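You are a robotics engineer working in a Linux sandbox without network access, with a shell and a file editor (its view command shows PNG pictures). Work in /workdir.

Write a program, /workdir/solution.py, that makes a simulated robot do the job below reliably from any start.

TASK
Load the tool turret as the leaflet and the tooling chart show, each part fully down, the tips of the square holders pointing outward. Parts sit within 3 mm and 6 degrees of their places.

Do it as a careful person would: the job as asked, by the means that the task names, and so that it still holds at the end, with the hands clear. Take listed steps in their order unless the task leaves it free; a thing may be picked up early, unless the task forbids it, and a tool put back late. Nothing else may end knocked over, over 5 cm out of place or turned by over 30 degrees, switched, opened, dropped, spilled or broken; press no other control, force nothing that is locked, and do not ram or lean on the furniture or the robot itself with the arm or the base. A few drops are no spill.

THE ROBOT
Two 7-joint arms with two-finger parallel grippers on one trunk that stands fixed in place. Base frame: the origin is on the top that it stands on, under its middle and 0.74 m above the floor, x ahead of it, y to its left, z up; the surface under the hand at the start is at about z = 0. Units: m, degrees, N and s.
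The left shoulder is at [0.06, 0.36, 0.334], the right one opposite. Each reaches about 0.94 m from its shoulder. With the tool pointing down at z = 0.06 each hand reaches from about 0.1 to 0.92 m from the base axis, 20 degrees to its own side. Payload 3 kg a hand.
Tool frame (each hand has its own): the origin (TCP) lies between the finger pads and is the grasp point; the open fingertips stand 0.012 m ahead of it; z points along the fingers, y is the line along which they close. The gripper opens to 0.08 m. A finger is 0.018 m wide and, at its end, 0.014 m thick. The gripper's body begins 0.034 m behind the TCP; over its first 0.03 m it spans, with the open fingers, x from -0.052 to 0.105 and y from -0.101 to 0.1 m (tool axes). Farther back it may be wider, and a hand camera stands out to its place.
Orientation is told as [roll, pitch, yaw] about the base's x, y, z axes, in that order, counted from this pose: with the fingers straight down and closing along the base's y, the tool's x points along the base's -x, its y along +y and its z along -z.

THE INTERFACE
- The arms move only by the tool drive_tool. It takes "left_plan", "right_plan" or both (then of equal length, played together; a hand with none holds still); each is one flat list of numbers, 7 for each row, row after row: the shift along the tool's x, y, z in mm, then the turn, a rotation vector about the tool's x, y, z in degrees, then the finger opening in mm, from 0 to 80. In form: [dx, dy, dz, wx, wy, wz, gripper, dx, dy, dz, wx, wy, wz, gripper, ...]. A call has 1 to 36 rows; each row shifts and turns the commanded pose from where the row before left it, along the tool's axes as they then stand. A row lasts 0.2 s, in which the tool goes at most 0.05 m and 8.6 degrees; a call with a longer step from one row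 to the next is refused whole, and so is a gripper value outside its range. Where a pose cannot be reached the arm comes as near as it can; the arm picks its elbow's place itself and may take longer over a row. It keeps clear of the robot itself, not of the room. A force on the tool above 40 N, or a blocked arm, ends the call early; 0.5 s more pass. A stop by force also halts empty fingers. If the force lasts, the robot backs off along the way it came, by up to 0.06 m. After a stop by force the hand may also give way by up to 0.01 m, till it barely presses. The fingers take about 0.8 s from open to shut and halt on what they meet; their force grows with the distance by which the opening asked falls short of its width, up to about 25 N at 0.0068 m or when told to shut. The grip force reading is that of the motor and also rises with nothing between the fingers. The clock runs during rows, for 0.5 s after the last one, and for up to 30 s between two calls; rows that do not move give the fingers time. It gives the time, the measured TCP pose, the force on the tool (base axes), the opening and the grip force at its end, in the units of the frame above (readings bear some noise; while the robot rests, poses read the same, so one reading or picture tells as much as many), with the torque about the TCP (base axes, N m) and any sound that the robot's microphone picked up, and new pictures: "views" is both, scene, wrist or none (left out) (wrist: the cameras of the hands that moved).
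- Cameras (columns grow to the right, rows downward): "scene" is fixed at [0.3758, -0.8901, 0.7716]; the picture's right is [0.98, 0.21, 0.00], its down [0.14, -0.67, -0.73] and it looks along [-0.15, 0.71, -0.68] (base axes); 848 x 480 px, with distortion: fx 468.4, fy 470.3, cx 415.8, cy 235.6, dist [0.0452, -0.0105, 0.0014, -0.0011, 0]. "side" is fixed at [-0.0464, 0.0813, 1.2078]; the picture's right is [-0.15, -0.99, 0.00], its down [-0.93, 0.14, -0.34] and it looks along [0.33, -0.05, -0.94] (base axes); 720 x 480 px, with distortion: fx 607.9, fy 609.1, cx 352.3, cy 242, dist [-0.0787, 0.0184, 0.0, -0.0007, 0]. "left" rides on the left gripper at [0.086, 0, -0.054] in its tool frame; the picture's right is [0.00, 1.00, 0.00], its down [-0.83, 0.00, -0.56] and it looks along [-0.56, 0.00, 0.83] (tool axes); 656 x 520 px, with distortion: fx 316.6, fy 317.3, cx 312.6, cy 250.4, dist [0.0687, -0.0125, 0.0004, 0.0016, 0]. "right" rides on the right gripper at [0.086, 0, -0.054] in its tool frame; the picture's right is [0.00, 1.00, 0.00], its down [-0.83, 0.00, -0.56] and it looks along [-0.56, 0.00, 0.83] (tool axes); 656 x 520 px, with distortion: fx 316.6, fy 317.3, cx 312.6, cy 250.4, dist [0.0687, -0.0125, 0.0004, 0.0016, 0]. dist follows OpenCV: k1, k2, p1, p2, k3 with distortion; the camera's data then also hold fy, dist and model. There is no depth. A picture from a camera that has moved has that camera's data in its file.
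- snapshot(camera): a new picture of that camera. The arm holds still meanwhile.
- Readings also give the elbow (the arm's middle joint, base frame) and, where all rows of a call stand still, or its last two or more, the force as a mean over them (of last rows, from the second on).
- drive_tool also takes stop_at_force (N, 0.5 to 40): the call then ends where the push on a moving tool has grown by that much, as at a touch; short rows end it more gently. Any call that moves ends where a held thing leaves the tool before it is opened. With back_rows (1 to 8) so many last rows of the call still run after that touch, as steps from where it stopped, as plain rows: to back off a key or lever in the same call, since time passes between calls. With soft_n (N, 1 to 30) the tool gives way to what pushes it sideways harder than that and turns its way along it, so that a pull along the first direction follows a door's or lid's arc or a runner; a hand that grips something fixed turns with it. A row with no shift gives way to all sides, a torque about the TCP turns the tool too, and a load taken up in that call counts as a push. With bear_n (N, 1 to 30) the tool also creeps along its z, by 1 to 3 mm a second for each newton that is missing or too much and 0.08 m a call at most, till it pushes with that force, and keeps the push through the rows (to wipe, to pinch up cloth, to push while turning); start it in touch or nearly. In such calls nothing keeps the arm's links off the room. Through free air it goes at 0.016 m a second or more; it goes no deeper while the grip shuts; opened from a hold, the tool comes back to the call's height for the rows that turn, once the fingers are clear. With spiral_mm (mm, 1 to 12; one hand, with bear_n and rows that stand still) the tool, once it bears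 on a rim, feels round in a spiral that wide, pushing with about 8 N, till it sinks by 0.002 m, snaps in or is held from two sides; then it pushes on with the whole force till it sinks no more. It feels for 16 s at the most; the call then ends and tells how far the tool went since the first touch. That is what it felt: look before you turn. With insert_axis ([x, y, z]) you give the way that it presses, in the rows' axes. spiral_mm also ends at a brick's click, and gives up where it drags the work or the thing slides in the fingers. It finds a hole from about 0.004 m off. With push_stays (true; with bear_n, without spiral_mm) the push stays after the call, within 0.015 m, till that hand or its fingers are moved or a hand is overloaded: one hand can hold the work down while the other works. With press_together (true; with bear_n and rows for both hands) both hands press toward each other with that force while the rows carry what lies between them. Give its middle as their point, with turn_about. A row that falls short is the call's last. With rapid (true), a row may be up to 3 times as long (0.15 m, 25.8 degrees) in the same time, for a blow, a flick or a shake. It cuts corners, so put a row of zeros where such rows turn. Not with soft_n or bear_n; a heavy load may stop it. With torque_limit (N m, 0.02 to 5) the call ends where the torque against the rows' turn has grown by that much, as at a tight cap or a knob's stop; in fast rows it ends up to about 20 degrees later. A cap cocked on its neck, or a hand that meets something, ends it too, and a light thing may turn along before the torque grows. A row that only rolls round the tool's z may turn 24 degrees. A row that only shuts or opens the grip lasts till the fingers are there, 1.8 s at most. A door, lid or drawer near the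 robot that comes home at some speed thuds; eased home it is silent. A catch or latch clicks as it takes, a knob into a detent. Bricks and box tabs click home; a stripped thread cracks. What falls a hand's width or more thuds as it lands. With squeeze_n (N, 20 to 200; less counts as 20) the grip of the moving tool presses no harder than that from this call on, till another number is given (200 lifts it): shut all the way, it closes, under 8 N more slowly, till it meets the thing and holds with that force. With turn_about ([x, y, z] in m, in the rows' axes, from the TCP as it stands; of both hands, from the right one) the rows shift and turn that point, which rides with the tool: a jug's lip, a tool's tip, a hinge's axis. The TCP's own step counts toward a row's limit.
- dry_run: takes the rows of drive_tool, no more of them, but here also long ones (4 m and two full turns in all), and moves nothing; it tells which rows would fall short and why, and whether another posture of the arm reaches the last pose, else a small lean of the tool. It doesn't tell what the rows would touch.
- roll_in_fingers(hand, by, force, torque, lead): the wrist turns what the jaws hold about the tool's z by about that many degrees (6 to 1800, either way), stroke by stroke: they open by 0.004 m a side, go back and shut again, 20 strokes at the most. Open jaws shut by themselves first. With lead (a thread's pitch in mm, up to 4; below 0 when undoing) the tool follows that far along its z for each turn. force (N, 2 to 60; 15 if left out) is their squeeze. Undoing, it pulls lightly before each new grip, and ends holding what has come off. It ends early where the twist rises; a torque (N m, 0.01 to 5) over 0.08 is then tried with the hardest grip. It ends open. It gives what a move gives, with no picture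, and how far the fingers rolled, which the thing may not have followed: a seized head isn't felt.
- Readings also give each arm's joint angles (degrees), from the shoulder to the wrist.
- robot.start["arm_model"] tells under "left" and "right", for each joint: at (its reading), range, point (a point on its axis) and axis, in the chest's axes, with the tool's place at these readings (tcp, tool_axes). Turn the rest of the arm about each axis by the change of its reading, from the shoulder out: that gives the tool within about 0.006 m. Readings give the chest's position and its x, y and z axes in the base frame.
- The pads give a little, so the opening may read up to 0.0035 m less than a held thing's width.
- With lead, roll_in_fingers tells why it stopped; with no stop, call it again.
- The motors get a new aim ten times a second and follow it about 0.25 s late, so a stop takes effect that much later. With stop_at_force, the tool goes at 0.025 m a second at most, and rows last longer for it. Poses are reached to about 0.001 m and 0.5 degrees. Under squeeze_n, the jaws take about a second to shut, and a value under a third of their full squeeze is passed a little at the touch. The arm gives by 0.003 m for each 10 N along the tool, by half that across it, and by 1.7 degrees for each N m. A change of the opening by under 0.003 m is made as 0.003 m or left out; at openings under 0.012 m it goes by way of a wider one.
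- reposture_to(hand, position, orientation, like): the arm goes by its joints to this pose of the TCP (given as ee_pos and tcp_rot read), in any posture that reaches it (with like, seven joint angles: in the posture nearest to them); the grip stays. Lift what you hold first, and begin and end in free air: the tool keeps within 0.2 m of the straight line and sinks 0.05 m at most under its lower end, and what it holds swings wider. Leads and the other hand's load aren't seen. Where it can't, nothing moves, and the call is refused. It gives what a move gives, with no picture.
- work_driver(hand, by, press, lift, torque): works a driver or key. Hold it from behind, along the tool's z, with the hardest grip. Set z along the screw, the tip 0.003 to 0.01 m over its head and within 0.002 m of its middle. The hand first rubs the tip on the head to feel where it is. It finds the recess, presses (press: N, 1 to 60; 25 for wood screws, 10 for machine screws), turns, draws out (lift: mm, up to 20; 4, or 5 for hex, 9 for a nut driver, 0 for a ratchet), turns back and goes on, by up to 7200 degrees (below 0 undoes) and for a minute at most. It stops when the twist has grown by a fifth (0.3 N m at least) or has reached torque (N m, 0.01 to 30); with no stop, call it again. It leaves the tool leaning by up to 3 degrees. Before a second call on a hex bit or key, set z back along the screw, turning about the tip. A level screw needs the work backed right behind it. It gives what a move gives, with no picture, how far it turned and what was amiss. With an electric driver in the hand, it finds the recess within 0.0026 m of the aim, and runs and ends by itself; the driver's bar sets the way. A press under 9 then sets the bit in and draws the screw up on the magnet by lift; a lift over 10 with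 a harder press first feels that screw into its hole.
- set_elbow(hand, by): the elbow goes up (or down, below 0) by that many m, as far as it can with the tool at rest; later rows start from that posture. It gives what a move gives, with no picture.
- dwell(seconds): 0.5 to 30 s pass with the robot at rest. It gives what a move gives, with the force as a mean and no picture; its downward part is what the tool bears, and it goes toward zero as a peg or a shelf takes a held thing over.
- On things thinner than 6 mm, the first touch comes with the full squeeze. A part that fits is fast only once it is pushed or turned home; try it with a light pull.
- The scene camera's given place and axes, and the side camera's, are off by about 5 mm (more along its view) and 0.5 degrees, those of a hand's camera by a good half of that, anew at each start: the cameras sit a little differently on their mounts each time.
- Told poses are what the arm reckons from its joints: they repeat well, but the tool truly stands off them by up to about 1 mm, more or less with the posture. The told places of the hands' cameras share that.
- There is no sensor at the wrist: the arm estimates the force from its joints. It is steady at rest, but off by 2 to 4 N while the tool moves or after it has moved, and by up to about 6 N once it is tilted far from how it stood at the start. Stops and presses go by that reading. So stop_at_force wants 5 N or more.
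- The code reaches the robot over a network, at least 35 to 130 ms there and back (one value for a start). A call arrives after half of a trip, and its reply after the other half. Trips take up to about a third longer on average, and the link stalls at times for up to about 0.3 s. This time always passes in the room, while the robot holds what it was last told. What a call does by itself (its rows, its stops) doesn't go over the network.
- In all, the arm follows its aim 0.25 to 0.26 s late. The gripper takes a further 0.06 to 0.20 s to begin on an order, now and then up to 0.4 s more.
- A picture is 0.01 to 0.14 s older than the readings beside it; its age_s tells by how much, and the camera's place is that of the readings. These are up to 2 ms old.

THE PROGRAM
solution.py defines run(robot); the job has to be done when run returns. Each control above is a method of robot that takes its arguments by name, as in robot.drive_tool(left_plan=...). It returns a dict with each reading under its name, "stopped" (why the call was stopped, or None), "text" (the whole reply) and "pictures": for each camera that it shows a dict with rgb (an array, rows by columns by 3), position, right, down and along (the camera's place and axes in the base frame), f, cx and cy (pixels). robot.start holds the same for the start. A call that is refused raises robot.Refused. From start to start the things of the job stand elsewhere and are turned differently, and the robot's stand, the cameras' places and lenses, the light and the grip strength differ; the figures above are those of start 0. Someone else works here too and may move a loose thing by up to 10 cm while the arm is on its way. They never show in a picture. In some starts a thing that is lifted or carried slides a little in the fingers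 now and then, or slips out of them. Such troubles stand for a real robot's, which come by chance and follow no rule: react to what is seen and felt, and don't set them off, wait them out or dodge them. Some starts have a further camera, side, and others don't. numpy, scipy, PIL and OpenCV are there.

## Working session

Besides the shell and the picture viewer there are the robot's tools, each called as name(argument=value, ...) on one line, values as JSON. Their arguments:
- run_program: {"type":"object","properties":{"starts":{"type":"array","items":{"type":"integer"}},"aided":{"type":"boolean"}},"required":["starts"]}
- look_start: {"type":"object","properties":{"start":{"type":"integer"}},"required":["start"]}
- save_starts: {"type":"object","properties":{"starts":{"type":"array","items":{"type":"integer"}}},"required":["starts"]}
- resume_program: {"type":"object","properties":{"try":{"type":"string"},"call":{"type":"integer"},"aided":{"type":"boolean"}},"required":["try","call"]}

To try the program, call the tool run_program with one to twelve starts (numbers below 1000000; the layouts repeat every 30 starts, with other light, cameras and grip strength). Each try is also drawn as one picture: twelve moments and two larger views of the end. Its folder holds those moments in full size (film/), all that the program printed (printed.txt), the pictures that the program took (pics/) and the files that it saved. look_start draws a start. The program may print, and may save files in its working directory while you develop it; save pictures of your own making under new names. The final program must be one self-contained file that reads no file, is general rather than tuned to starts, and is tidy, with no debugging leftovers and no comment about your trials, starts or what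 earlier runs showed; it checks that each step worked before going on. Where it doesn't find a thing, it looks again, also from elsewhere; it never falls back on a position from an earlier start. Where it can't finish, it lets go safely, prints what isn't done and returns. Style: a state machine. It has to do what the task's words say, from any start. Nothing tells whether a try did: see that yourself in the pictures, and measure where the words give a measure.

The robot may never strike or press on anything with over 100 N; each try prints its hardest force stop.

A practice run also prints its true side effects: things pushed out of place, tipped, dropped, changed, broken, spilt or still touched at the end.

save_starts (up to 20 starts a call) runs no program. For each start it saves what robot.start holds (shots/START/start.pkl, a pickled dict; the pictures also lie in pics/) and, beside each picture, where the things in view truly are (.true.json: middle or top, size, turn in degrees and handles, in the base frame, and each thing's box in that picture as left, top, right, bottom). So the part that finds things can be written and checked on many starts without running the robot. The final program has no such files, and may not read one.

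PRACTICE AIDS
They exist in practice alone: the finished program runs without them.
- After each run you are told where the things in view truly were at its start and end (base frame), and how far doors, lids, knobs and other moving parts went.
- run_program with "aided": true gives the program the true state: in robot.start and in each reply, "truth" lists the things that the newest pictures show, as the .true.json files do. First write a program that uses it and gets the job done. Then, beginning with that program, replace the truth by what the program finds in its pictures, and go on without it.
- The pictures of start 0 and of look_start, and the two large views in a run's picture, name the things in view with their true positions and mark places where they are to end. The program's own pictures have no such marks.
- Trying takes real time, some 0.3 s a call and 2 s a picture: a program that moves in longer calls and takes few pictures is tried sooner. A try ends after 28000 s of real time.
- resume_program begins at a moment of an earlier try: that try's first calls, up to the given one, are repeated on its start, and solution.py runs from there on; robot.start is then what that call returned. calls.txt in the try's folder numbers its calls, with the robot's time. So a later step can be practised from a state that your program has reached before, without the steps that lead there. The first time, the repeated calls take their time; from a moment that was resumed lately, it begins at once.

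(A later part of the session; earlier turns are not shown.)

```bash
cd /workdir; cat src/p0_head.py src/p1_geometry.py src/p2_things.py src/p3_arm.py
```

```text
"""Load the tool turret as the leaflet and the tooling chart show.

The hand cameras survey the bench and are calibrated on the turret. A state machine then takes
the leaflet's steps in order: it plans a carry, looks closely, grips, measures the part in the
fingers, sets it down, and checks the result. Lengths are in metres, angles in radians.
"""
import contextlib
import enum
import functools
import itertools
from collections import Counter, defaultdict, namedtuple

import cv2
import numpy as np
from scipy import ndimage
from scipy.optimize import linear_sum_assignment
from scipy.sparse.csgraph import dijkstra
from scipy.spatial.transform import Rotation


# ---------------------------------------------------------------------------------- geometry

X, Y, Z = np.eye(3)
rad = np.radians
SPHERE = np.array([way / np.linalg.norm(way) for way in itertools.product((-1, 0, 1), repeat=3) if any(way)])


def turn(axis, angle):
    """Rotation matrices about the x (0), y (1) or z (2) axis; angle may be an array."""
    angle = np.asarray(angle, float)
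    i, j = (axis + 1) % 3, (axis + 2) % 3
    out = np.zeros(angle.shape + (3, 3))
    out[..., axis, axis] = 1
    out[..., i, i] = out[..., j, j] = np.cos(angle)
    out[..., j, i] = np.sin(angle)
    out[..., i, j] = -out[..., j, i]
    return out


def frame(place=(0, 0, 0), axes=np.eye(3)):
    """Homogeneous poses from places and rotation matrices, which broadcast."""
    place, axes = np.asarray(place, float), np.asarray(axes, float)
    out = np.zeros(np.broadcast_shapes(place.shape[:-1], axes.shape[:-2]) + (4, 4))
    out[..., :3, :3], out[..., :3, 3], out[..., 3, 3] = axes, place, 1
    return out


def spun(angle):
    return frame(axes=turn(2, angle))


def inverse(pose):
    axes = np.swapaxes(pose[..., :3, :3], -1, -2)
    return frame(-(axes @ pose[..., :3, 3:])[..., 0], axes)


def apply(pose, points):
    return points @ np.swapaxes(pose[..., :3, :3], -1, -2) + pose[..., None, :3, 3]


def shifted(pose, by):
    return frame(by) @ pose


def twist(six):
    """The poses given by a shift and a rotation vector."""
    six = np.asarray(six, float)
    axes = Rotation.from_rotvec(six[..., 3:].reshape(-1, 3)).as_matrix()
    return frame(six[..., :3], axes.reshape(six.shape[:-1] + (3, 3)))


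def rotvec(axes):
    return Rotation.from_matrix(axes).as_rotvec()


def norm(vectors):
    return np.sqrt((np.asarray(vectors) ** 2).sum(-1))


def angle_between(a, b):
    return np.arccos(np.clip(np.dot(a, b) / norm(a) / norm(b), -1, 1))


def between(start, end, count):
    """count poses on the straight way from start (left out) to end."""
    share = np.arange(1, count + 1)[:, None] / count
    swing = Rotation.from_rotvec(share * rotvec(start[:3, :3].T @ end[:3, :3])).as_matrix()
    return frame(start[:3, 3] + share * (end[:3, 3] - start[:3, 3]), start[:3, :3] @ swing)


def circle(radius, count=32, phase=0.0):
    angles = phase + np.arange(count) * 2 * np.pi / count
    return radius * np.c_[np.cos(angles), np.sin(angles)]


def oblong(x0, x1, y0, y1, cut=0.0):
    """Corners of a rectangle, anticlockwise, with the corners cut off by so much."""
    if not cut:
        return np.array([(x1, y0), (x1, y1), (x0, y1), (x0, y0)])
    return np.array([(x1, y0 + cut), (x1, y1 - cut), (x1 - cut, y1), (x0 + cut, y1),
                     (x0, y1 - cut), (x0, y0 + cut), (x0 + cut, y0), (x1 - cut, y0)])


def at_height(corners, z):
    return np.c_[corners, np.full(len(corners), z)]


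class Solid:
    """A cylinder (section: a radius) or a convex prism (section: corners) in its own frame."""

    def __init__(self, section, low, high, colour="any", bevels=(0.0, 0.0), pose=np.eye(4), taper=1):
        self.round = np.isscalar(section)
        self.corners = circle(section, 48) if self.round else np.asarray(section, float)
        self.radius = norm(self.corners).max()
        self.low, self.high, self.colour = low, high, colour
        self.pose, self.inward = pose, inverse(pose)
        sides = np.roll(self.corners, -1, 0) - self.corners
        self.normals = np.c_[sides[:, 1], -sides[:, 0]] / norm(sides)[:, None]
        self.offsets = (self.normals * self.corners).sum(1)
        rings = []
        for z, bevel, way in zip((low, high), bevels, (1, -taper)):
            rings.append(at_height(self.corners, z + way * bevel))
            if bevel:
                rings.append(at_height(self.corners * (1 - bevel / self.offsets.min()), z))
        self.vertices = apply(pose, np.vstack(rings))
        self.middle = (self.vertices.min(0) + self.vertices.max(0)) / 2

    def surface(self, spacing):
        """Points all over the surface."""
        def steps(a, b):
            return np.linspace(a, b, int(np.ceil(norm(np.atleast_1d(b - a)) / spacing)) + 1)
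        if self.round:
            rim = circle(self.radius, max(8, int(2 * np.pi * self.radius / spacing)))
        else:
            rim = np.vstack([steps(a, b)[:-1] for a, b in zip(self.corners, np.roll(self.corners, -1, 0))])
        grid = np.array(list(itertools.product(*map(steps, rim.min(0), rim.max(0)))))
        grid = grid[self.sideways(grid) < -spacing / 3]
        layers = [at_height(rim, z) for z in steps(self.low, self.high)]
        return apply(self.pose, np.vstack(layers + [at_height(grid, self.low), at_height(grid, self.high)]))

    def sideways(self, points):
        if self.round:
            return np.hypot(points[..., 0], points[..., 1]) - self.radius
        return functools.reduce(np.maximum, (points[..., 0] * nx + points[..., 1] * ny - offset
                                             for (nx, ny), offset in zip(self.normals, self.offsets)))

    def distance(self, points):
        points = apply(self.inward, points)
        side = self.sideways(points)
        end = np.maximum(self.low - points[..., 2], points[..., 2] - self.high)
        return np.where((side > 0) & (end > 0), np.hypot(side, end), np.maximum(side, end))

    def entry(self, cameras, rays, grown=0.0):
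        """The depth at which each ray (3, n) of cameras at these poses meets the solid, else inf."""
        cameras = (self.inward @ cameras).astype(np.float32)
        ox, oy, oz = np.moveaxis(cameras[..., :3, 3:], -2, 0)
        rx, ry, rz = np.moveaxis(cameras[..., :3, :3], -2, 0) @ rays + 1e-9
        ends = [(float(z) - oz) / rz for z in (self.low - grown, self.high + grown)]
        near, far = np.minimum(*ends), np.maximum(*ends)
        if self.round:
            a, b = rx * rx + ry * ry, ox * rx + oy * ry
            root = np.sqrt(np.maximum(b * b - a * (ox * ox + oy * oy - float(self.radius + grown) ** 2), 0))
            near, far = np.maximum(near, (-b - root) / a), np.minimum(far, (root - b) / a)
        else:
            for (nx, ny), offset in zip(self.normals.tolist(), self.offsets.tolist()):
                rate = rx * nx + ry * ny + 3e-13
                reach = (offset + grown - ox * nx - oy * ny) / rate
                near = np.maximum(near, reach * (rate < 0))
                far = np.minimum(far, np.where(rate > 0, reach, np.inf))
        return np.where((near < far) & (near > 0) & (self.high - self.low > -2 * grown), near, np.inf)


def box(x0, x1, y0, y1, low, high, colour="any"):
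    return Solid(oblong(x0, x1, y0, y1), low, high, colour)


def profile_xz(corners, half_width, colour="any"):
    """A prism whose section lies in the x-z plane."""
    return Solid(corners, -half_width, half_width, colour, pose=frame(axes=turn(0, np.pi / 2)))


# ---------------------------------------------------------------------- the things of the job

Socket = namedtuple("Socket", "x y top floor radius")
Hold = namedtuple("Hold", "width heights offsets ways", defaults=((0.0,), (np.eye(3),)))
CROSSWISE, ENDWISE = turn(2, np.pi / 2), turn(0, np.pi / 2)   # the fingers close along the part's x or z, not its y


class Kind:
    """The shape of a sort of thing. Its z axis points up when it stands, from its foot at 0.

    key is the solid that shows best, faces are flat shapes on the solids, lying gives tilt and spin
    of the other ways in which it can rest, and guards are zones that the robot will not enter.
    """

    def __init__(self, name, solids, key=0, faces=(), sockets=(), holds=(), lying=(), guards=()):
        self.name, self.solids, self.faces, self.sockets, self.holds = name, solids, list(faces), sockets, holds
        self.symmetric = all(solid.round for solid in solids)
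        self.rests = [turn(1, rad(tilt)) @ turn(2, rad(spin)) for tilt, spin in [(0, 0), *lying]]
        self.vertices = np.vstack([solid.vertices for solid in solids])
        self.length = self.vertices[:, 2].max()
        self.middle = Z * self.length / 2
        self.size = norm(self.vertices - self.middle).max()
        self.shank, self.key, self.guards = solids[0], solids[key], list(guards)

    def surface(self):
        return np.vstack([solid.surface(0.008) for solid in self.solids])

    def resting(self, xy, axes, level=0.0):
        """Poses with the key solid over xy and the lowest point at that level."""
        place = -(axes @ self.key.middle)
        place[..., :2] += xy
        place[..., 2] = level - (axes[..., 2, :] @ self.vertices.T).min(-1)
        return frame(place, axes)


def face(section, z, colour, xy=(0, 0)):
    return Solid(section, z, z + 0.0002, colour, pose=frame((*xy, 0)))


def shank(length, colour="steel bench dark", radius=0.01):
    return Solid(radius, 0, length, colour, (0.001, 0))


ROUND = Kind("round holder", [shank(0.032), Solid(0.0195, 0.032, 0.068, "black dark", (0.001, 0.001))], 1,
             faces=[face(0.0188, 0.0679, "black sheen"), face(0.0108, 0.068, "dark")],
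             sockets=[Socket(0, 0, 0.068, 0.04, 0.0108)],
             holds=[Hold(0.039, (0.054, 0.06, 0.046)), Hold(0.02, (0.012,))], lying=[(90, 0), (180, 0)])
SQUARE = Kind("square holder",
              [shank(0.032), Solid(oblong(-0.02, 0.02, -0.02, 0.02, 0.0015), 0.032, 0.062, "grey black dark", (0.001, 0.001)),
               box(0.02, 0.04, -0.006, 0.006, 0.047, 0.059, "black dark"),
               Solid([(0.034, -0.005), (0.04, -0.005), (0.044, 0.005), (0.034, 0.005)], 0.059, 0.062, "gold")], 1,
              faces=[face(oblong(-0.019, 0.019, -0.019, 0.019), 0.062, "grey")]
              + [face(0.004, 0.064, "black", (x, 0)) for x in (-0.009, 0.009)],
              holds=[Hold(0.04, (0.049, 0.055, 0.06), (0.0, 0.008)), Hold(0.04, (0.037, 0.047, 0.056), (0.016, 0.019, 0.022), [CROSSWISE]),
                     Hold(0.012, (0.053, 0.059), (0.032,)), Hold(0.064, (0.032,), ways=[ENDWISE])],
              lying=[(90, 90), (90, 180), (90, 270)])
STOPPER = Kind("red stopper", [Solid(0.01, 0, 0.02, "red", (0.0018, 0)), Solid(0.017, 0.02, 0.025, "red", (0.0006, 0.0006)),
                               Solid(0.01, 0.025, 0.044, "red", (0, 0.0018))], 1,
               holds=[Hold(0.02, (0.037, 0.04, 0.043), (0.0, 0.004)), Hold(0.02, (0.008, 0.005, 0.002)),
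                      Hold(0.044, (0.022,), ways=[ENDWISE])],
               lying=[(70, 0), (90, 0), (180, 0)])
SLEEVE = Kind("sleeve", [shank(0.026, "gold"), Solid(0.014, 0.026, 0.038, "gold", (0.0005, 0.001))], 1,
              faces=[face(0.0068, 0.038, "brown")], sockets=[Socket(0, 0, 0.038, -0.002, 0.0068)],
              holds=[Hold(0.028, (0.0375, 0.041, 0.033), (0.0, 0.003)), Hold(0.02, (0.008,)), Hold(0.038, (0.019,), ways=[ENDWISE])],
              lying=[(81, 0), (180, 0)])
STOP = Kind("stock stop", [shank(0.046), Solid(0.016, 0.046, 0.068, "blue", (0.0005, 0.003))], 1,
            holds=[Hold(0.032, (0.056, 0.062), (0.0, 0.004)), Hold(0.02, (0.012,)), Hold(0.068, (0.034,), ways=[ENDWISE])],
            lying=[(83, 0), (180, 0)])
DRILL = Kind("twist drill", [Solid(0.006, 0, 0.116, "black", (0.001, 0.003))],
             holds=[Hold(0.012, (0.091, 0.1, 0.075), (0.0, 0.008))], lying=[(90, 0)])
REAMER = Kind("reamer", [shank(0.06, "steel cream", 0.006), Solid(0.0065, 0.06, 0.09, "steel black")],
              holds=[Hold(0.013, (0.066, 0.076), (0.0, 0.008))], lying=[(90, 0)])
BORING_BAR = Kind("boring bar", [Solid(0.01, 0, 0.052, "steel cream", (0.001, 0.003), taper=3),
                                 Solid(0.007, 0.052, 0.08, "steel"), Solid(0.007, 0.08, 0.088, "gold"),
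                                 Solid(0.007, 0.088, 0.092, "steel", (0, 0.0015))],
                  holds=[Hold(0.014, (0.068, 0.078), (0.0, 0.004))], lying=[(90, 0)])

# A stopper looks the same either way up, but for its flange, which lies half a millimetre toward the knob.
PIN = Kind("stopper's pin", [Solid(0.01, 0, 0.044, "red", (0.0018, 0.0018))],
           faces=[face(*ring, "red") for ring in ((0.0082, -0.0002), (0.01, 0.0017), (0.01, 0.0421), (0.0082, 0.044))])
FLANGE = Kind("stopper's flange", [Solid(0.017, 0.0195, 0.0245, "red", (0.0006, 0.0006))])

# The leaflet's steps 2 to 5 with the chart's stations, numbered anticlockwise from the arrow.
STEPS = [[(SQUARE, 1), (SQUARE, 6), (STOPPER, 3), (STOPPER, 8)],
         [(ROUND, 2), (ROUND, 4), (ROUND, 5), (ROUND, 7)],
         [(SLEEVE, 2), (SLEEVE, 5)],
         [(STOP, 7), (BORING_BAR, 4), (REAMER, 5), (DRILL, 2)]]
JOBS = [job for step in STEPS for job in step]
PARTS = Counter(kind for kind, _ in JOBS)

DECK, HUB = 0.056, 0.066
STATIONS = circle(0.086, 8, np.pi)


def octagon(across):
    return circle(across / 2 / np.cos(np.pi / 8), 8, np.pi / 8)


TURRET = Kind("turret", [Solid(octagon(0.228), 0, DECK, "metal dark"), Solid(octagon(0.132), DECK, HUB, "metal"),
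                         box(-0.013, 0.013, -0.135, 0.135, 0, 0.008, "blue")],
              faces=[face(0.011, DECK, "black grey", xy) for xy in STATIONS]
              + [face(oblong(-0.009, 0.009, -0.009, 0.009), HUB, "paper", xy) for xy in circle(0.053, 8)]
              + [face([(-0.043, 0.0), (-0.032, -0.008), (-0.032, 0.008)], HUB, "gold")],
              sockets=[Socket(x, y, DECK, 0.018, 0.0108) for x, y in STATIONS])


def stand(name, length, width, height, holes):
    top = oblong(-length / 2, length / 2, -width / 2, width / 2, 0.004)
    return Kind(name, [Solid(top, 0, height, "cream brown")],
                faces=[face(top, height - 0.0001, "cream")] + [face(r, height, "brown black", (x, y)) for x, y, r in holes],
                sockets=[Socket(x, y, height, 0.004, r) for x, y, r in holes])


def board(name, width):
    return Kind(name, [profile_xz([(-0.097, 0.002), (-0.093, 0), (0.058, 0.262), (0.054, 0.265)], width / 2, "paper metal")])


def prop(board):
    """What holds a board up from behind."""
    return Kind("prop", [profile_xz([(-0.09, 0), (0.1, 0), (0.062, 0.26)], board.key.high - 0.002)])


HOLDER_STAND = stand("holder stand", 0.132, 0.132, 0.038,
                     [(x, y, 0.011) for x in (-0.038, 0.038) for y in (-0.038, 0.038)])
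TOOL_STAND = stand("tool stand", 0.162, 0.052, 0.032, [(-0.055, 0, 0.011), (0, 0, 0.007), (0.055, 0, 0.011)])
LEAFLET, CHART = BOARDS = board("leaflet", 0.42), board("tooling chart", 0.34)
FURNITURE = Counter({TURRET: 1, LEAFLET: 1, CHART: 1, HOLDER_STAND: 2, TOOL_STAND: 2})
MAST = Kind("camera mast", [Solid(0.052, 0, 0.08), box(-0.115, 0.078, -0.034, 0.034, 0.07, 0.105),
                            Solid(0.028, 0, 0.9, pose=frame((0, 0, 0.1), turn(1, rad(-11))))])
FOOT = Kind("arm's foot", [Solid(0.073, 0, 0.06, "metal"), Solid(0.064, 0.06, 0.15, "metal"),
                           Solid(oblong(-0.157, 0.025, -0.097, 0.097, 0.01), 0, 0.022, "metal"),
                           Solid(oblong(-0.13, 0.03, -0.088, 0.088, 0.025), 0.022, 0.11, "metal")],
            guards=[Solid(0.094, 0, 0.17)])


class Thing:
    """A thing at a pose in the base frame."""

    def __init__(self, kind, pose=np.eye(4)):
        self.kind, self.pose = kind, pose

    @property
    def middle(self):
        return self.pose[:3, :3] @ self.kind.middle + self.pose[:3, 3]

    @property
    def axis(self):
        return self.pose[:3, 2]

    def distance(self, points, guarded=False):
        local = apply(inverse(self.pose), points)
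        return np.min([solid.distance(local) for solid in self.kind.solids + self.kind.guards * guarded], 0)

    def seat(self, socket, kind):
        """The pose of a part of that kind when it is fully down in the socket."""
        wide = [solid.low for solid in kind.solids if solid.radius > socket.radius]
        depth = min([socket.top - socket.floor] + wide)
        return self.pose @ frame((socket.x, socket.y, socket.top - depth))


def loaded(turret, placed):
    """For each job of the leaflet, its part: the one in `placed`, or else one as it is to sit."""
    parts, hosts = {}, {}
    for kind, station in JOBS:
        if station in hosts:
            pose = hosts[station].seat(hosts[station].kind.sockets[0], kind)
        else:
            socket = TURRET.sockets[station - 1]
            pose = turret.seat(socket, kind) @ spun(np.arctan2(socket.y, socket.x))
        parts[kind, station] = hosts[station] = placed.get((kind, station)) or Thing(kind, pose)
    return parts


def sits(part, pose):
    """Whether the part is at the pose, with a margin to what the task allows."""
    offset = inverse(pose) @ part.pose
    angle = angle_between(offset[:3, 2], Z) if part.kind.symmetric else norm(rotvec(offset[:3, :3]))
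    return norm(apply(offset, part.kind.middle[None])[0] - part.kind.middle) < 0.0025 and angle < rad(4.5)


def fits(kind, socket):
    return 0 < socket.radius - kind.shank.radius < 0.002


def clearance(things, points, radii=0.0, enough=0.05):
    """The least gap, at most `enough`, from each set of balls (sets, balls, 3) to things and bench."""
    gaps = np.minimum((points[..., 2] - radii).min(-1), enough)
    low, high = points.min(-2), points.max(-2)
    for thing in things:
        corners = apply(thing.pose, np.vstack([solid.vertices for solid in thing.kind.solids + thing.kind.guards]))
        near = norm(np.maximum(np.maximum(low - corners.max(0), corners.min(0) - high), 0)) < enough + np.max(radii)
        if near.any():
            gaps[near] = np.minimum(gaps[near], (thing.distance(points[near], True) - radii).min(-1))
    return gaps

# ---------------------------------------------------------------------------------- the robot

DOWN = np.diag([-1.0, 1.0, -1.0])                         # the tool's axes at roll = pitch = yaw = 0
CAMERA = frame((0.086, 0, -0.054), turn(1, rad(-34.2)) @ turn(2, np.pi / 2))
WIDEST = 0.08
PAD = 0.003                                               # the pads' middle lies so far ahead of the TCP
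HAND_BODY = [Solid(oblong(-0.023, 0.023, -0.104, 0.104, 0.006), -0.125, -0.034),
             box(-0.053, -0.02, -0.019, 0.019, -0.08, -0.043),
             profile_xz([(0.098, -0.046), (0.072, -0.064), (0.086, -0.083), (0.112, -0.066)], 0.014),
             profile_xz([(0.03, -0.087), (0.03, -0.098), (0.08, -0.077), (0.076, -0.066)], 0.006),
             Solid(0.046, -0.16, -0.105), box(-0.03, 0.03, -0.1, 0.1, -0.152, -0.108)]
BODY_POINTS = np.vstack([solid.surface(spacing) for solid, spacing
                         in zip(HAND_BODY, (0.011, 0.01, 0.01, 0.012, 0.018, 0.025))])
HAND_BALLS = np.array([(0, y, z) for y in (-0.075, -0.025, 0.025, 0.075) for z in (-0.06, -0.115)]
                      + [(0.09, 0, -0.064), (0.05, 0, -0.08), (-0.03, 0, -0.06), (0, -0.04, -0.01), (0, 0.04, -0.01)])
HAND_RADII = np.array([0.038] * 8 + [0.025, 0.025, 0.032, 0.03, 0.03])

# Balls that fill the right arm's links: the joint, from, to, radius. The left arm is its mirror image.
LINKS = [(0, (0, 0, -0.19), (0, 0, -0.12), 0.058), (0, (0, -0.02, -0.09), (0, -0.07, 0), 0.06),
         (1, (0, 0.07, 0), (0, 0.02, 0.09), 0.06), (1, (0, 0, 0.12), (0, 0, 0.23), 0.06),
         (2, (0, 0, 0.24), (0.0825, 0.052, 0.316), 0.061), (3, (0, -0.052, 0), (-0.0825, 0, 0.09), 0.061),
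         (4, (0, 0, -0.28), (0, 0, -0.215), 0.058), (4, (0, 0.04, -0.18), (0, 0.085, -0.09), 0.04),
         (4, (0, 0.08, -0.03), (0, 0.06, 0), 0.052), (5, (0, 0, 0), (-0.088, 0, 0), 0.05),
         (5, (-0.088, 0, -0.045), (-0.088, 0, 0.06), 0.047)]
BALL_JOINT = np.repeat([link[0] for link in LINKS], 3)
BALL_PLACE = np.vstack([np.linspace(link[1], link[2], 3) for link in LINKS])
BALL_RADII = np.r_[np.repeat([link[3] for link in LINKS], 3), HAND_RADII]
TRUNK, FOREARM, MOVING_LINKS = slice(0, 12), slice(21, None), slice(6, len(BALL_JOINT))
UPPER_ARM, LOWER_ARM, WRIST = np.array([0.0825, 0, 0.316]), np.array([-0.0825, 0, 0.384]), np.array([-0.088, 0, 0.207])


def fingers(opening):
    """The solids of both fingers in the tool frame."""
    solids = []
    for side in (turn(2, np.pi / 2), turn(2, -np.pi / 2)):
        pose = frame(side @ (X * opening / 2), side @ turn(0, np.pi / 2))
        solids += [Solid([(0, -0.006), (0.0145, -0.006), (0.0145, 0.012), (0, 0.012)], -0.009, 0.009, pose=pose),
                   Solid([(0.006, -0.034), (0.027, -0.034), (0.027, -0.027), (0.0145, -0.006), (0.004, -0.006)],
                         -0.0105, 0.0105, pose=pose)]
    return solids


@functools.cache
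def finger_points(opening):
    return np.vstack([solid.surface(0.005) for solid in fingers(opening)])


def tool_axes(pitch, yaw):
    return turn(2, yaw) @ turn(1, pitch) @ DOWN


def looking(target, distance, yaw, dip):
    """The tool pose whose camera looks at the target, toward yaw and so far below the horizon."""
    axes = tool_axes(dip - rad(55.8), yaw) @ CAMERA[:3, :3]
    return frame(target - distance * axes[:, 2], axes) @ inverse(CAMERA)


class Arm:
    """Kinematics and state of one arm."""

    def __init__(self, name, start):
        model = start["arm_model"][name]
        self.name = name
        self.side = 1 if name == "left" else -1
        self.shoulder = np.add(start["chest position"], model["point"][0])
        self.low, self.high = rad(model["range"]).T
        self.signs = np.array([-self.side, 1] * 3 + [-self.side])
        self.mirror = np.array([1, -self.side, 1])
        self.mount = np.eye(4)                            # correction of the camera's told pose
        self.white = None                                 # how the camera shows a grey as light as the bench
        self.asked = WIDEST                               # the opening last asked for
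        self.load = None                                  # the part in the fingers, in the tool frame
        self.barred = []                                  # postures to which no way was found
        self.read(start)

    def read(self, reply):
        def value(key):
            return np.array(reply[f"{self.name}_{key}"], float)
        self.pose = frame(value("ee_pos"), Rotation.from_euler("xyz", value("tcp_rot"), True).as_matrix() @ DOWN)
        self.joints, self.force, self.opening = rad(value("joint angles")), value("force"), float(value("width"))

    def chain(self, joints):
        """Origins and axes of the seven links; the last is the tool."""
        angles = np.moveaxis(joints * self.signs, -1, 0)
        axes = list(itertools.accumulate((turn(2 - i % 2, a) for i, a in enumerate(angles)), np.matmul))
        elbow = self.shoulder + axes[2] @ UPPER_ARM
        wrist = elbow + axes[3] @ LOWER_ARM
        shoulder = np.broadcast_to(self.shoulder, elbow.shape)
        return np.stack([shoulder] * 3 + [elbow, wrist, wrist, wrist + axes[5] @ WRIST], -2), np.stack(axes, -3)

    def tool(self, joints):
        origins, axes = self.chain(joints)
        return frame(origins[..., 6, :], axes[..., 6, :, :])

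    def balls(self, joints):
        origins, axes = self.chain(joints)
        links = origins[..., BALL_JOINT, :] + np.einsum("...kij,kj->...ki", axes[..., BALL_JOINT, :, :],
                                                       BALL_PLACE * self.mirror)
        return np.concatenate([links, apply(frame(origins[..., 6, :], axes[..., 6, :, :]), HAND_BALLS)], -2)

    def slack(self, joints):
        """How far each joint is from its nearer end."""
        return np.minimum(joints - self.low, self.high - joints)

    def postures(self, pose, count=110):
        """Joint angles that reach the pose, for a sweep of the last joint."""
        q7 = np.linspace(self.low[6], self.high[6], count) * self.signs[6]
        hand = pose[:3, :3] @ turn(2, -q7)
        span = pose[:3, 3] - hand @ WRIST - self.shoulder
        bend = (norm(span) ** 2 - UPPER_ARM @ UPPER_ARM - LOWER_ARM @ LOWER_ARM) / (2 * norm(UPPER_ARM) * norm(LOWER_ARM))
        q4 = np.arccos(np.clip(bend, -1, 1)) + angle_between(UPPER_ARM, LOWER_ARM)
        in_forearm = turn(1, -q4) @ UPPER_ARM + LOWER_ARM
        in_hand = np.einsum("nji,nj->ni", hand, span)
        sine = -in_hand[:, 1] / in_forearm[:, 0]
        valid = (abs(bend) < 1) & (abs(sine) < 1)
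        first = np.arcsin(np.clip(sine, -1, 1))
        found = []
        for q5 in (first, np.copysign(np.pi, first) - first):
            q6 = np.arctan2(in_forearm[:, 0] * np.cos(q5), in_forearm[:, 2]) - np.arctan2(in_hand[:, 0], in_hand[:, 2])
            q6 = (q6 + np.pi / 2) % (2 * np.pi) - np.pi / 2
            upper = hand @ turn(1, -q6) @ turn(2, -q5) @ turn(1, -q4)
            for way in (1, -1):
                joints = self.signs * np.c_[np.arctan2(way * upper[:, 1, 2], way * upper[:, 0, 2]),
                                            way * np.arccos(np.clip(upper[:, 2, 2], -1, 1)),
                                            np.arctan2(way * upper[:, 2, 1], -way * upper[:, 2, 0]), q4, q5, q6, q7]
                found.append(joints[valid & (self.slack(joints).min(1) > rad(1))])
        return np.vstack(found)

    def follow(self, joints, poses):
        """The joint angles along a way of the tool, from each of the given postures, with least motion."""
        path = []
        for pose in poses:
            for _ in range(2):
                origins, axes = self.chain(joints)
                lines = np.stack([axes[..., i, :, 2 - i % 2] for i in range(7)], -2) * self.signs[:, None]
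                jacobian = np.concatenate([np.cross(lines, origins[..., 6:, :] - origins), lines], -1)
                error = np.concatenate([pose[..., :3, 3] - origins[..., 6, :],
                                        rotvec(pose[..., :3, :3] @ np.swapaxes(axes[..., 6, :, :], -1, -2))], -1)
                square = np.swapaxes(jacobian, -1, -2) @ jacobian + 1e-6 * np.eye(6)
                joints = joints + (jacobian @ np.linalg.solve(square, error[..., None]))[..., 0]
            path.append(joints)
        return np.stack(path, -2)

    def own_gap(self, balls):
        """The gap between the forearm and hand and the arm's own shoulder."""
        gaps = norm(balls[..., FOREARM, None, :] - balls[..., None, TRUNK, :])
        return (gaps - BALL_RADII[FOREARM, None] - BALL_RADII[TRUNK]).min((-1, -2))
```

```bash
cd /workdir; cat src/p4_vision.py src/p8_looking.py
```

```text
# ------------------------------------------------------------------------------------ vision

# Ranges of lightness, warmth and greenness: logarithms, against a grey as light as the bench.
COLOURS = {"any": ((-9, 9), (-9, 9), (-9, 9)),
           "bench": ((-1.3, 0.6), (-0.52, -0.21), (-0.1, 0.1)),
           "black": ((-9, -0.25), (-0.21, 0.35), (-0.15, 0.15)),
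           "dark": ((-9, -1.0), (-0.36, 0.35), (-0.2, 0.2)),
           "sheen": ((-1.2, 0.05), (-0.15, 0.1), (-0.08, 0.06)),
           "grey": ((-0.6, 0.6), (-0.21, 0.06), (-0.08, 0.06)),
           "metal": ((-1.3, 2), (-0.21, 0.11), (-0.08, 0.06)),
           "steel": ((-0.8, 2), (-0.27, 0.14), (-0.08, 0.06)),
           "cream": ((-0.9, 1.1), (0.12, 0.36), (0.02, 0.13)),
           "paper": ((0.15, 1.2), (0.0, 0.15), (-0.04, 0.04)),
           "red": ((-9, 2), (0.35, 9), (-9, -0.18)),
           "gold": ((-1.7, 2), (0.42, 9), (0.04, 9)),
           "brown": ((-9, 0.0), (0.08, 9), (-0.05, 9)),
           "blue": ((-2, 2), (-9, -0.62), (-0.15, 0.25))}
SHADES = np.array([(1 / 3, 1 / 3, 1 / 3), (1, 0, -1), (-0.5, 1, -0.5)], np.float32)
BENCH_TINT = np.exp([-0.178, 0, 0.178])

# The ways in which a pose may change, as shifts and turns of a telling size.
ON_THE_LEVEL = np.diag([1, 1, 0, 0, 0, 20.0])[[0, 1, 5]]
ANY_WAY = np.diag([1, 1, 1, 30, 30, 30.0])


@functools.cache
def flag(colours):
    """The bits that stand for the colours named."""
    return np.uint16(sum(1 << list(COLOURS).index(name) for name in colours.split()))


def moved(pose, pivot, six):
    """The pose after a turn about its point `pivot` and a shift, both along the base's axes."""
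    change = twist(six)
    place = (pose[..., :3, :3] @ pivot + pose[..., :3, 3])
    return frame(place) @ change @ frame(-place) @ pose


def paint(solids, cameras, rays):
    """Depth and colour flag of the nearest solid along the rays of the cameras."""
    depth, flags = np.float32(np.inf), np.uint16(0)
    for solid in solids:
        entry = solid.entry(cameras, rays)
        depth, flags = np.minimum(depth, entry), np.where(entry < depth, flag(solid.colour), flags)
    return depth, flags


class View:
    """An undistorted picture of a hand camera, without what the arms hide."""

    def __init__(self, arm, other, picture):
        self.arm, self.tool = arm, arm.pose
        axes = np.column_stack([picture[key] for key in ("right", "down", "along")])
        self.told = frame(picture["position"], Rotation.from_matrix(axes).as_matrix())
        self.focal = np.array([picture["f"], picture.get("fy", picture["f"])])
        self.centre = np.array([picture["cx"], picture["cy"]])
        lens = np.vstack([np.c_[np.diag(self.focal), self.centre], Z])
        rgb = np.asarray(picture["rgb"], np.uint8)
        self.size = np.array(rgb.shape[1::-1])
        source = cv2.initUndistortRectifyMap(lens, np.array(picture.get("dist", [0] * 5), float), None, lens,
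                                             rgb.shape[1::-1], cv2.CV_32FC2)[0]
        self.rgb = cv2.remap(rgb, source, None, cv2.INTER_CUBIC)
        hidden = ((source < 2) | (source > self.size - 3)).any(2).astype(np.uint8)
        hidden[[0, -1]] = hidden[:, [0, -1]] = 1
        self.fingers = Kind("fingers", fingers(arm.opening))
        for solid in self.fingers.solids * (not arm.load) + [box(-0.024, 0.024, -0.1, 0.1, -0.036, -0.0345)]:
            corners = cv2.convexHull(self.project(apply(arm.pose, solid.vertices)).astype(np.int32))
            cv2.fillConvexPoly(hidden, corners, 1)
        balls = np.vstack([arm.balls(arm.joints)[:21], other.balls(other.joints)])
        for ball, radius in zip(balls, np.r_[BALL_RADII[:21], BALL_RADII]):
            rim = ball + radius * SPHERE
            if self.depth(rim).min() > 0.03:
                cv2.fillConvexPoly(hidden, cv2.convexHull(self.project(rim).astype(np.int32)), 1)
        self.open = cv2.dilate(hidden, np.ones((7, 7))) == 0
        self.flags = self.shades = None

    @property
    def pose(self):
        return self.told @ self.arm.mount

    def develop(self):
        """Sorts the pixels into colours, by the camera's white balance."""
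        image = cv2.GaussianBlur(self.rgb.astype(np.float32), (0, 0), 0.7) / self.arm.white.astype(np.float32)
        shades = np.log(cv2.GaussianBlur(image, (0, 0), 0.7) + 0.04) @ SHADES.T
        self.flags = np.zeros(self.open.shape, np.uint16)
        for name, ranges in COLOURS.items():
            low, high = np.array(ranges, float).T
            self.flags[self.open & (cv2.inRange(shades, low, high) > 0)] |= flag(name)
        self.shades = image @ (SHADES.T * np.float32([1, 1.5, 1.5]))

    def depth(self, points):
        return (points - self.pose[:3, 3]) @ self.pose[:3, 2]

    def project(self, points):
        pose = self.pose
        local = (points - pose[:3, 3]) @ pose[:3, :3]
        return local[..., :2] / np.maximum(local[..., 2:], 0.005) * self.focal + self.centre

    def rays(self, pixels):
        return np.vstack([((pixels - self.centre) / self.focal).T, np.ones(len(pixels))]).astype(np.float32)

    def flags_at(self, pixels):
        """Colour flags; 0 where the picture shows nothing."""
        u, v = np.moveaxis(np.clip(pixels + 0.5, 0, self.size - 1).astype(int), -1, 0)
        return self.flags[v, u]

    def across(self, things, pixels):
        """The things that may show at these pixels, each with the camera's pose in its frame."""
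        for thing in things + [Thing(self.fingers, self.tool)]:
            corners = apply(thing.pose, thing.kind.vertices)
            depths, outline = self.depth(corners), self.project(corners)
            if depths.max() > 0 and (depths.min() < 0.01 or ((outline.max(0) > pixels.min(0) - 5)
                                                             & (outline.min(0) < pixels.max(0) + 5)).all()):
                yield thing, inverse(thing.pose) @ self.pose

    def expect(self, things, pixels):
        """Depth and colour flag that the things would give at these pixels."""
        rays = self.rays(pixels)
        depth, flags = np.full(len(pixels), np.inf), np.full(len(pixels), flag("any"))
        for thing, camera in self.across(things, pixels):
            entry, colour = paint(thing.kind.solids + thing.kind.faces, camera, rays)
            colour = flag("any") if thing.kind in BOARDS else colour
            depth, flags = np.minimum(depth, entry), np.where(entry < depth, colour, flags)
        return depth, flags

    def shows(self, thing, things):
        """Whether a good share of the thing is seen, from near enough and steeply enough to place it."""
        sight = self.pose[:3, 3] - thing.middle
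        if sight @ sight > 0.65 * sight[2]:
            return False
        corners = thing.kind.vertices
        points = apply(thing.pose, corners[corners[:, 2] > 0.4 * thing.kind.length])
        pixels, depths = self.project(points), self.depth(points)
        hiding = self.expect([other for other in things if other is not thing], pixels)[0]
        return ((self.flags_at(pixels) > 0) & (depths > 0.03) & (hiding > depths - 0.003)).mean() > 0.4

    def outline(self, thing, things):
        """Points (in the thing's frame) on its visible edges, their normals in the picture, their colours."""
        found = []
        for solid in thing.kind.solids + thing.kind.faces:
            corners = apply(thing.pose, solid.vertices)
            if self.depth(corners).min() < 0.02:
                continue
            pixels = self.project(corners)
            loop = cv2.convexHull(pixels.astype(np.float32), returnPoints=False)[:, 0]
            loop = np.r_[loop, loop[0]]
            sides = np.diff(pixels[loop], axis=0)
            run = np.r_[0, np.cumsum(norm(sides))]
            at = np.arange(1.0, run[-1], max(3, run[-1] / 90))
            side = sides[np.searchsorted(run, at) - 1]
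            found.append(np.column_stack([*(np.interp(at, run, values) for values in solid.vertices[loop].T),
                                          side[:, ::-1] * (1, -1) / norm(side)[:, None], at * 0 + flag(solid.colour)]))
        found = np.vstack(found + [np.zeros((0, 6))])
        found = found[self.flags_at(self.project(apply(thing.pose, found[:, :3]))) > 0]
        if len(found):
            points = apply(thing.pose, found[:, :3])
            pixels, limit = self.project(points), self.depth(points) - 0.001
            visible = np.ones(len(found), bool)
            for other, camera in self.across([thing] + [other for other in things if other is not thing], pixels):
                for solid in other.kind.solids:
                    visible &= solid.entry(camera, self.rays(pixels), -0.0005 if other is thing else 0.0005) > limit
            found = found[visible]
        return found[:, :3], found[:, 3:5], found[:, 5].astype(np.uint16)


class Edges:
    """The edges that a view shows near the outline of a thing."""

    def __init__(self, view, thing, things, reach):
        self.view = view
        self.points, self.normals, colours = view.outline(thing, things)
        reach = max(2.0, reach * view.focal[0] / max(view.depth(thing.middle), 0.05))
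        offsets = np.arange(-int(2 * reach) - 3, int(2 * reach) + 4) / 2
        pixels = view.project(apply(thing.pose, self.points))
        lines = pixels[:, None] + offsets[:, None] * self.normals[:, None]
        along = (self.normals[:, ::-1] * (1, -1))[:, None]
        shades = sum(ndimage.map_coordinates(view.shades, np.broadcast_arrays(
            *np.moveaxis(lines + k * along, -1, 0)[::-1, ..., None], np.arange(3)), order=1, mode="nearest")
            for k in (-1, 0, 1)) / 3
        slopes = norm(shades[:, 2:] - shades[:, :-2])
        before, slope, after = slopes[:, :-2], slopes[:, 1:-1], slopes[:, 2:]
        inside, outside = (view.flags_at(lines[:, 2:-2] + k * self.normals[:, None]) for k in (-2, 2))
        strength = slope / (shades[:, 2:-2, 0] + 0.15)
        likeness = ((slope >= before) & (slope > after) & (inside > 0) & (outside > 0) & (strength > 0.035)
                    ) * np.where(inside & colours[:, None], 1, 0.3)
        merit = likeness * np.where(outside & colours[:, None], 0.5, 1) * np.sqrt(strength) * np.exp(-(offsets[2:-2] / reach) ** 2)
        best = np.arange(len(pixels)), merit.argmax(1)
        peak = (after - before)[best] / np.maximum(2 * (2 * slope - before - after)[best], 1e-6)
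        self.found = pixels + (offsets[2:-2][best[1]] + np.clip(peak, -0.5, 0.5) / 2)[:, None] * self.normals
        self.weights = (merit[best] > 0) * np.minimum(strength[best] / 0.12, 1)
        self.likeness, self.slack = likeness[best], reach / 4

    def errors(self, pose):
        """How many pixels the edges lie outside the outline of the thing at that pose."""
        return ((self.found - self.view.project(apply(pose, self.points))) * self.normals).sum(1)


def adjust(edges, poses, count):
    """Parameters, of about unit size, for which poses(parameters) make the outlines meet the edges."""
    def errors(parameters):
        return np.concatenate([edge.errors(pose) for edge, pose in zip(edges, poses(parameters))])
    weights = np.concatenate([edge.weights for edge in edges])
    slack = np.concatenate([edge.weights * 0 + edge.slack for edge in edges])
    parameters = np.zeros(count)
    start = errors(parameters)
    slopes = np.column_stack([errors(step) - start for step in np.eye(count) * 0.01]) / 0.01
    for _ in range(8):
        weighted = slopes.T * weights / (1 + ((start + slopes @ parameters) / slack) ** 2)
        parameters = -np.linalg.solve(weighted @ slopes + 2 * np.eye(count), weighted @ start)
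    return parameters


def fit(thing, views, things, ways, reach=0.004):
    """Moves the thing in the given ways onto its edges; tells what share of its outline is on one."""
    for reach in np.geomspace(reach, 0.001, 4 + int(reach / 0.008))[:-1].tolist() + [0.001] * 2:
        edges = [Edges(view, thing, things, reach) for view in views]
        def posed(parameters):
            return moved(thing.pose, thing.kind.middle, 0.004 * parameters @ ways)
        thing.pose = posed(adjust(edges, lambda parameters: itertools.repeat(posed(parameters)), len(ways)))
    met = np.concatenate([edge.weights * edge.likeness * np.exp(-edge.errors(thing.pose) ** 2 / 2) for edge in edges])
    return met.sum() / (len(met) + 5)


class Patch:
    """The colours that a view shows around a place, and how far known things account for them."""

    def __init__(self, view, place, radius, grain, things):
        rim = np.clip(view.project(place + 1.1 * radius * SPHERE), 0, view.size)
        stride = grain * view.focal[0] / view.depth(place)
        pixels = np.stack(np.meshgrid(*map(np.arange, rim.min(0), rim.max(0), (stride, stride))), -1).reshape(-1, 2)
        rays, local = view.rays(pixels).T, apply(inverse(view.pose), place[None])
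        pixels = pixels[(norm(np.cross(rays, local)) < radius * norm(rays)) & (view.flags_at(pixels) > 0)]
        self.camera, self.rays, self.flags = view.pose, view.rays(pixels), view.flags_at(pixels)
        self.depth, expected = view.expect(things, pixels) if len(pixels) else (np.zeros(0), self.flags)
        self.explained = np.float32((self.flags & expected > 0) * np.where(expected == flag("any"), 0.7, 1))

    def tally(self, solids, poses):
        """For each pose: how many samples it covers, matches in colour, and takes from known things."""
        depth, flags = paint(solids, inverse(poses) @ self.camera, self.rays)
        covered = depth < self.depth
        return np.array([covered.sum(-1), (covered & (flags & self.flags > 0)).sum(-1),
                         covered @ self.explained])


class Evidence:
    """Weighs poses of things near a place against the nearest views that show it."""

    def __init__(self, views, place, radius, grain, things, count):
        around = place + min(radius / 2, 0.15) * SPHERE
        shown = {view: (view.flags_at(view.project(around)) > 0).mean() for view in views if view.depth(place) > 0.04}
        self.views = sorted((view for view in shown if shown[view] > 0.3),
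                            key=lambda view: norm(view.pose[:3, 3] - place) / shown[view])[:count]
        self.patches = [Patch(view, place, radius, grain, things) for view in self.views]
        self.grain = grain

    def weigh(self, solids, poses):
        """The area that poses would newly explain, the share of it in their own area, and their colour match."""
        covered, matched, taken = sum((patch.tally(solids, poses) for patch in self.patches), np.zeros((3, len(poses))))
        return ((matched - taken - 0.15 * (covered - matched)) * self.grain ** 2,
                (matched - taken) / (covered + 8), matched / (covered + 8))

    def climb(self, kind, poses, ways, step, chance):
        """The best pose that random steps of dwindling length lead to from the given ones."""
        for keep in (6, 4, 3, 2, 2, 2, 1, 1, 1, 1):
            changes = chance.normal(0, step, (len(poses), 8 + 16 // len(poses), len(ways))) @ ways
            changes[:, 0] = 0
            tries = moved(poses[:, None], kind.key.middle, changes)
            gains = self.weigh(kind.solids + kind.faces[:2] * (kind in PARTS), tries.reshape(-1, 4, 4))[0].reshape(len(poses), -1)
            poses = tries[np.arange(len(poses)), gains.argmax(1)][np.argsort(-gains.max(1))[:keep]]
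            step *= 0.76
        return poses[0]


# ----------------------------------------------------------------------------------- looking

# The survey's camera places (x, y toward the arm's own side, z), with yaw and dip in degrees.
SURVEY = np.array([(0.2, -0.03, 0.42, -20, 80), (0.22, 0.2, 0.42, -40, 88), (0.33, 0.08, 0.46, 0, 90),
                   (0.44, 0.15, 0.5, 90, 88), (0.44, 0.58, 0.5, 90, 88), (0.34, 0.4, 0.46, 0, 90),
                   (0.18, 0.6, 0.44, 35, 88), (0.3, 0.72, 0.44, 0, 88)])
UNSEEN = Thing(Kind("all that may stand on the bench",
                    [box(0.17, 0.8, -1, 1, 0, 0.27), box(-0.1, 0.2, -1, 1, 0, 0.13), box(0.76, 0.9, -1, 1, 0, 0.9)]))


class Eyes:
    """Takes the hand cameras to where they see what is asked."""

    def __init__(self, planner):
        self.planner, self.rig, self.scene = planner, planner.rig, planner.scene

    def snap(self, arm):
        view = View(arm, self.rig.other(arm), self.rig.robot.snapshot(camera=arm.name)["pictures"][arm.name])
        if arm.white is not None:
            view.develop()
        trace("snap", view, self.scene)
        return view

    def tour(self, arm, shots):
        """A view for each shot that the arm can get to; a shot is a list of tool poses, the best first."""
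        self.rig.park(self.rig.other(arm))
        views = []
        for tools in shots:
            stance = self.planner.viewpoint(arm, tools)
            with contextlib.suppress(NoWay):
                if stance:
                    self.rig.travel(arm, stance.hover)
                    views.append(self.snap(arm))
        return views

    def everywhere(self, scatter=0.0):
        """Views of the whole bench, from the survey's places or scattered about them."""
        views = []
        for arm in self.rig.arms:
            places = SURVEY + scatter * self.scene.chance.normal(0, (0.05, 0.05, 0.03, 30, 8), SURVEY.shape)
            views += self.tour(arm, [looking(np.array([x, y * arm.side, z]), 0, rad(yaw * arm.side), rad(dip))
                                     for x, y, z, yaw, dip in places])
        return views

    def around(self, place, distance, arm=None):
        """Views of a place from three sides, by the given arm or the nearer one."""
        arm = arm or min(self.rig.arms, key=lambda arm: norm(arm.shoulder - place))
        heading = np.arctan2(*(place - arm.shoulder)[1::-1]) + self.scene.chance.normal(0, 0.15)
        return self.tour(arm, [[looking(place, distance * far, heading + rad(side + swing), rad(dip))
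                                for far in (1, 1.3) for dip in (58, 72) for swing in (0, 20, -20)]
                               for side in (-80, 0, 80)])
```

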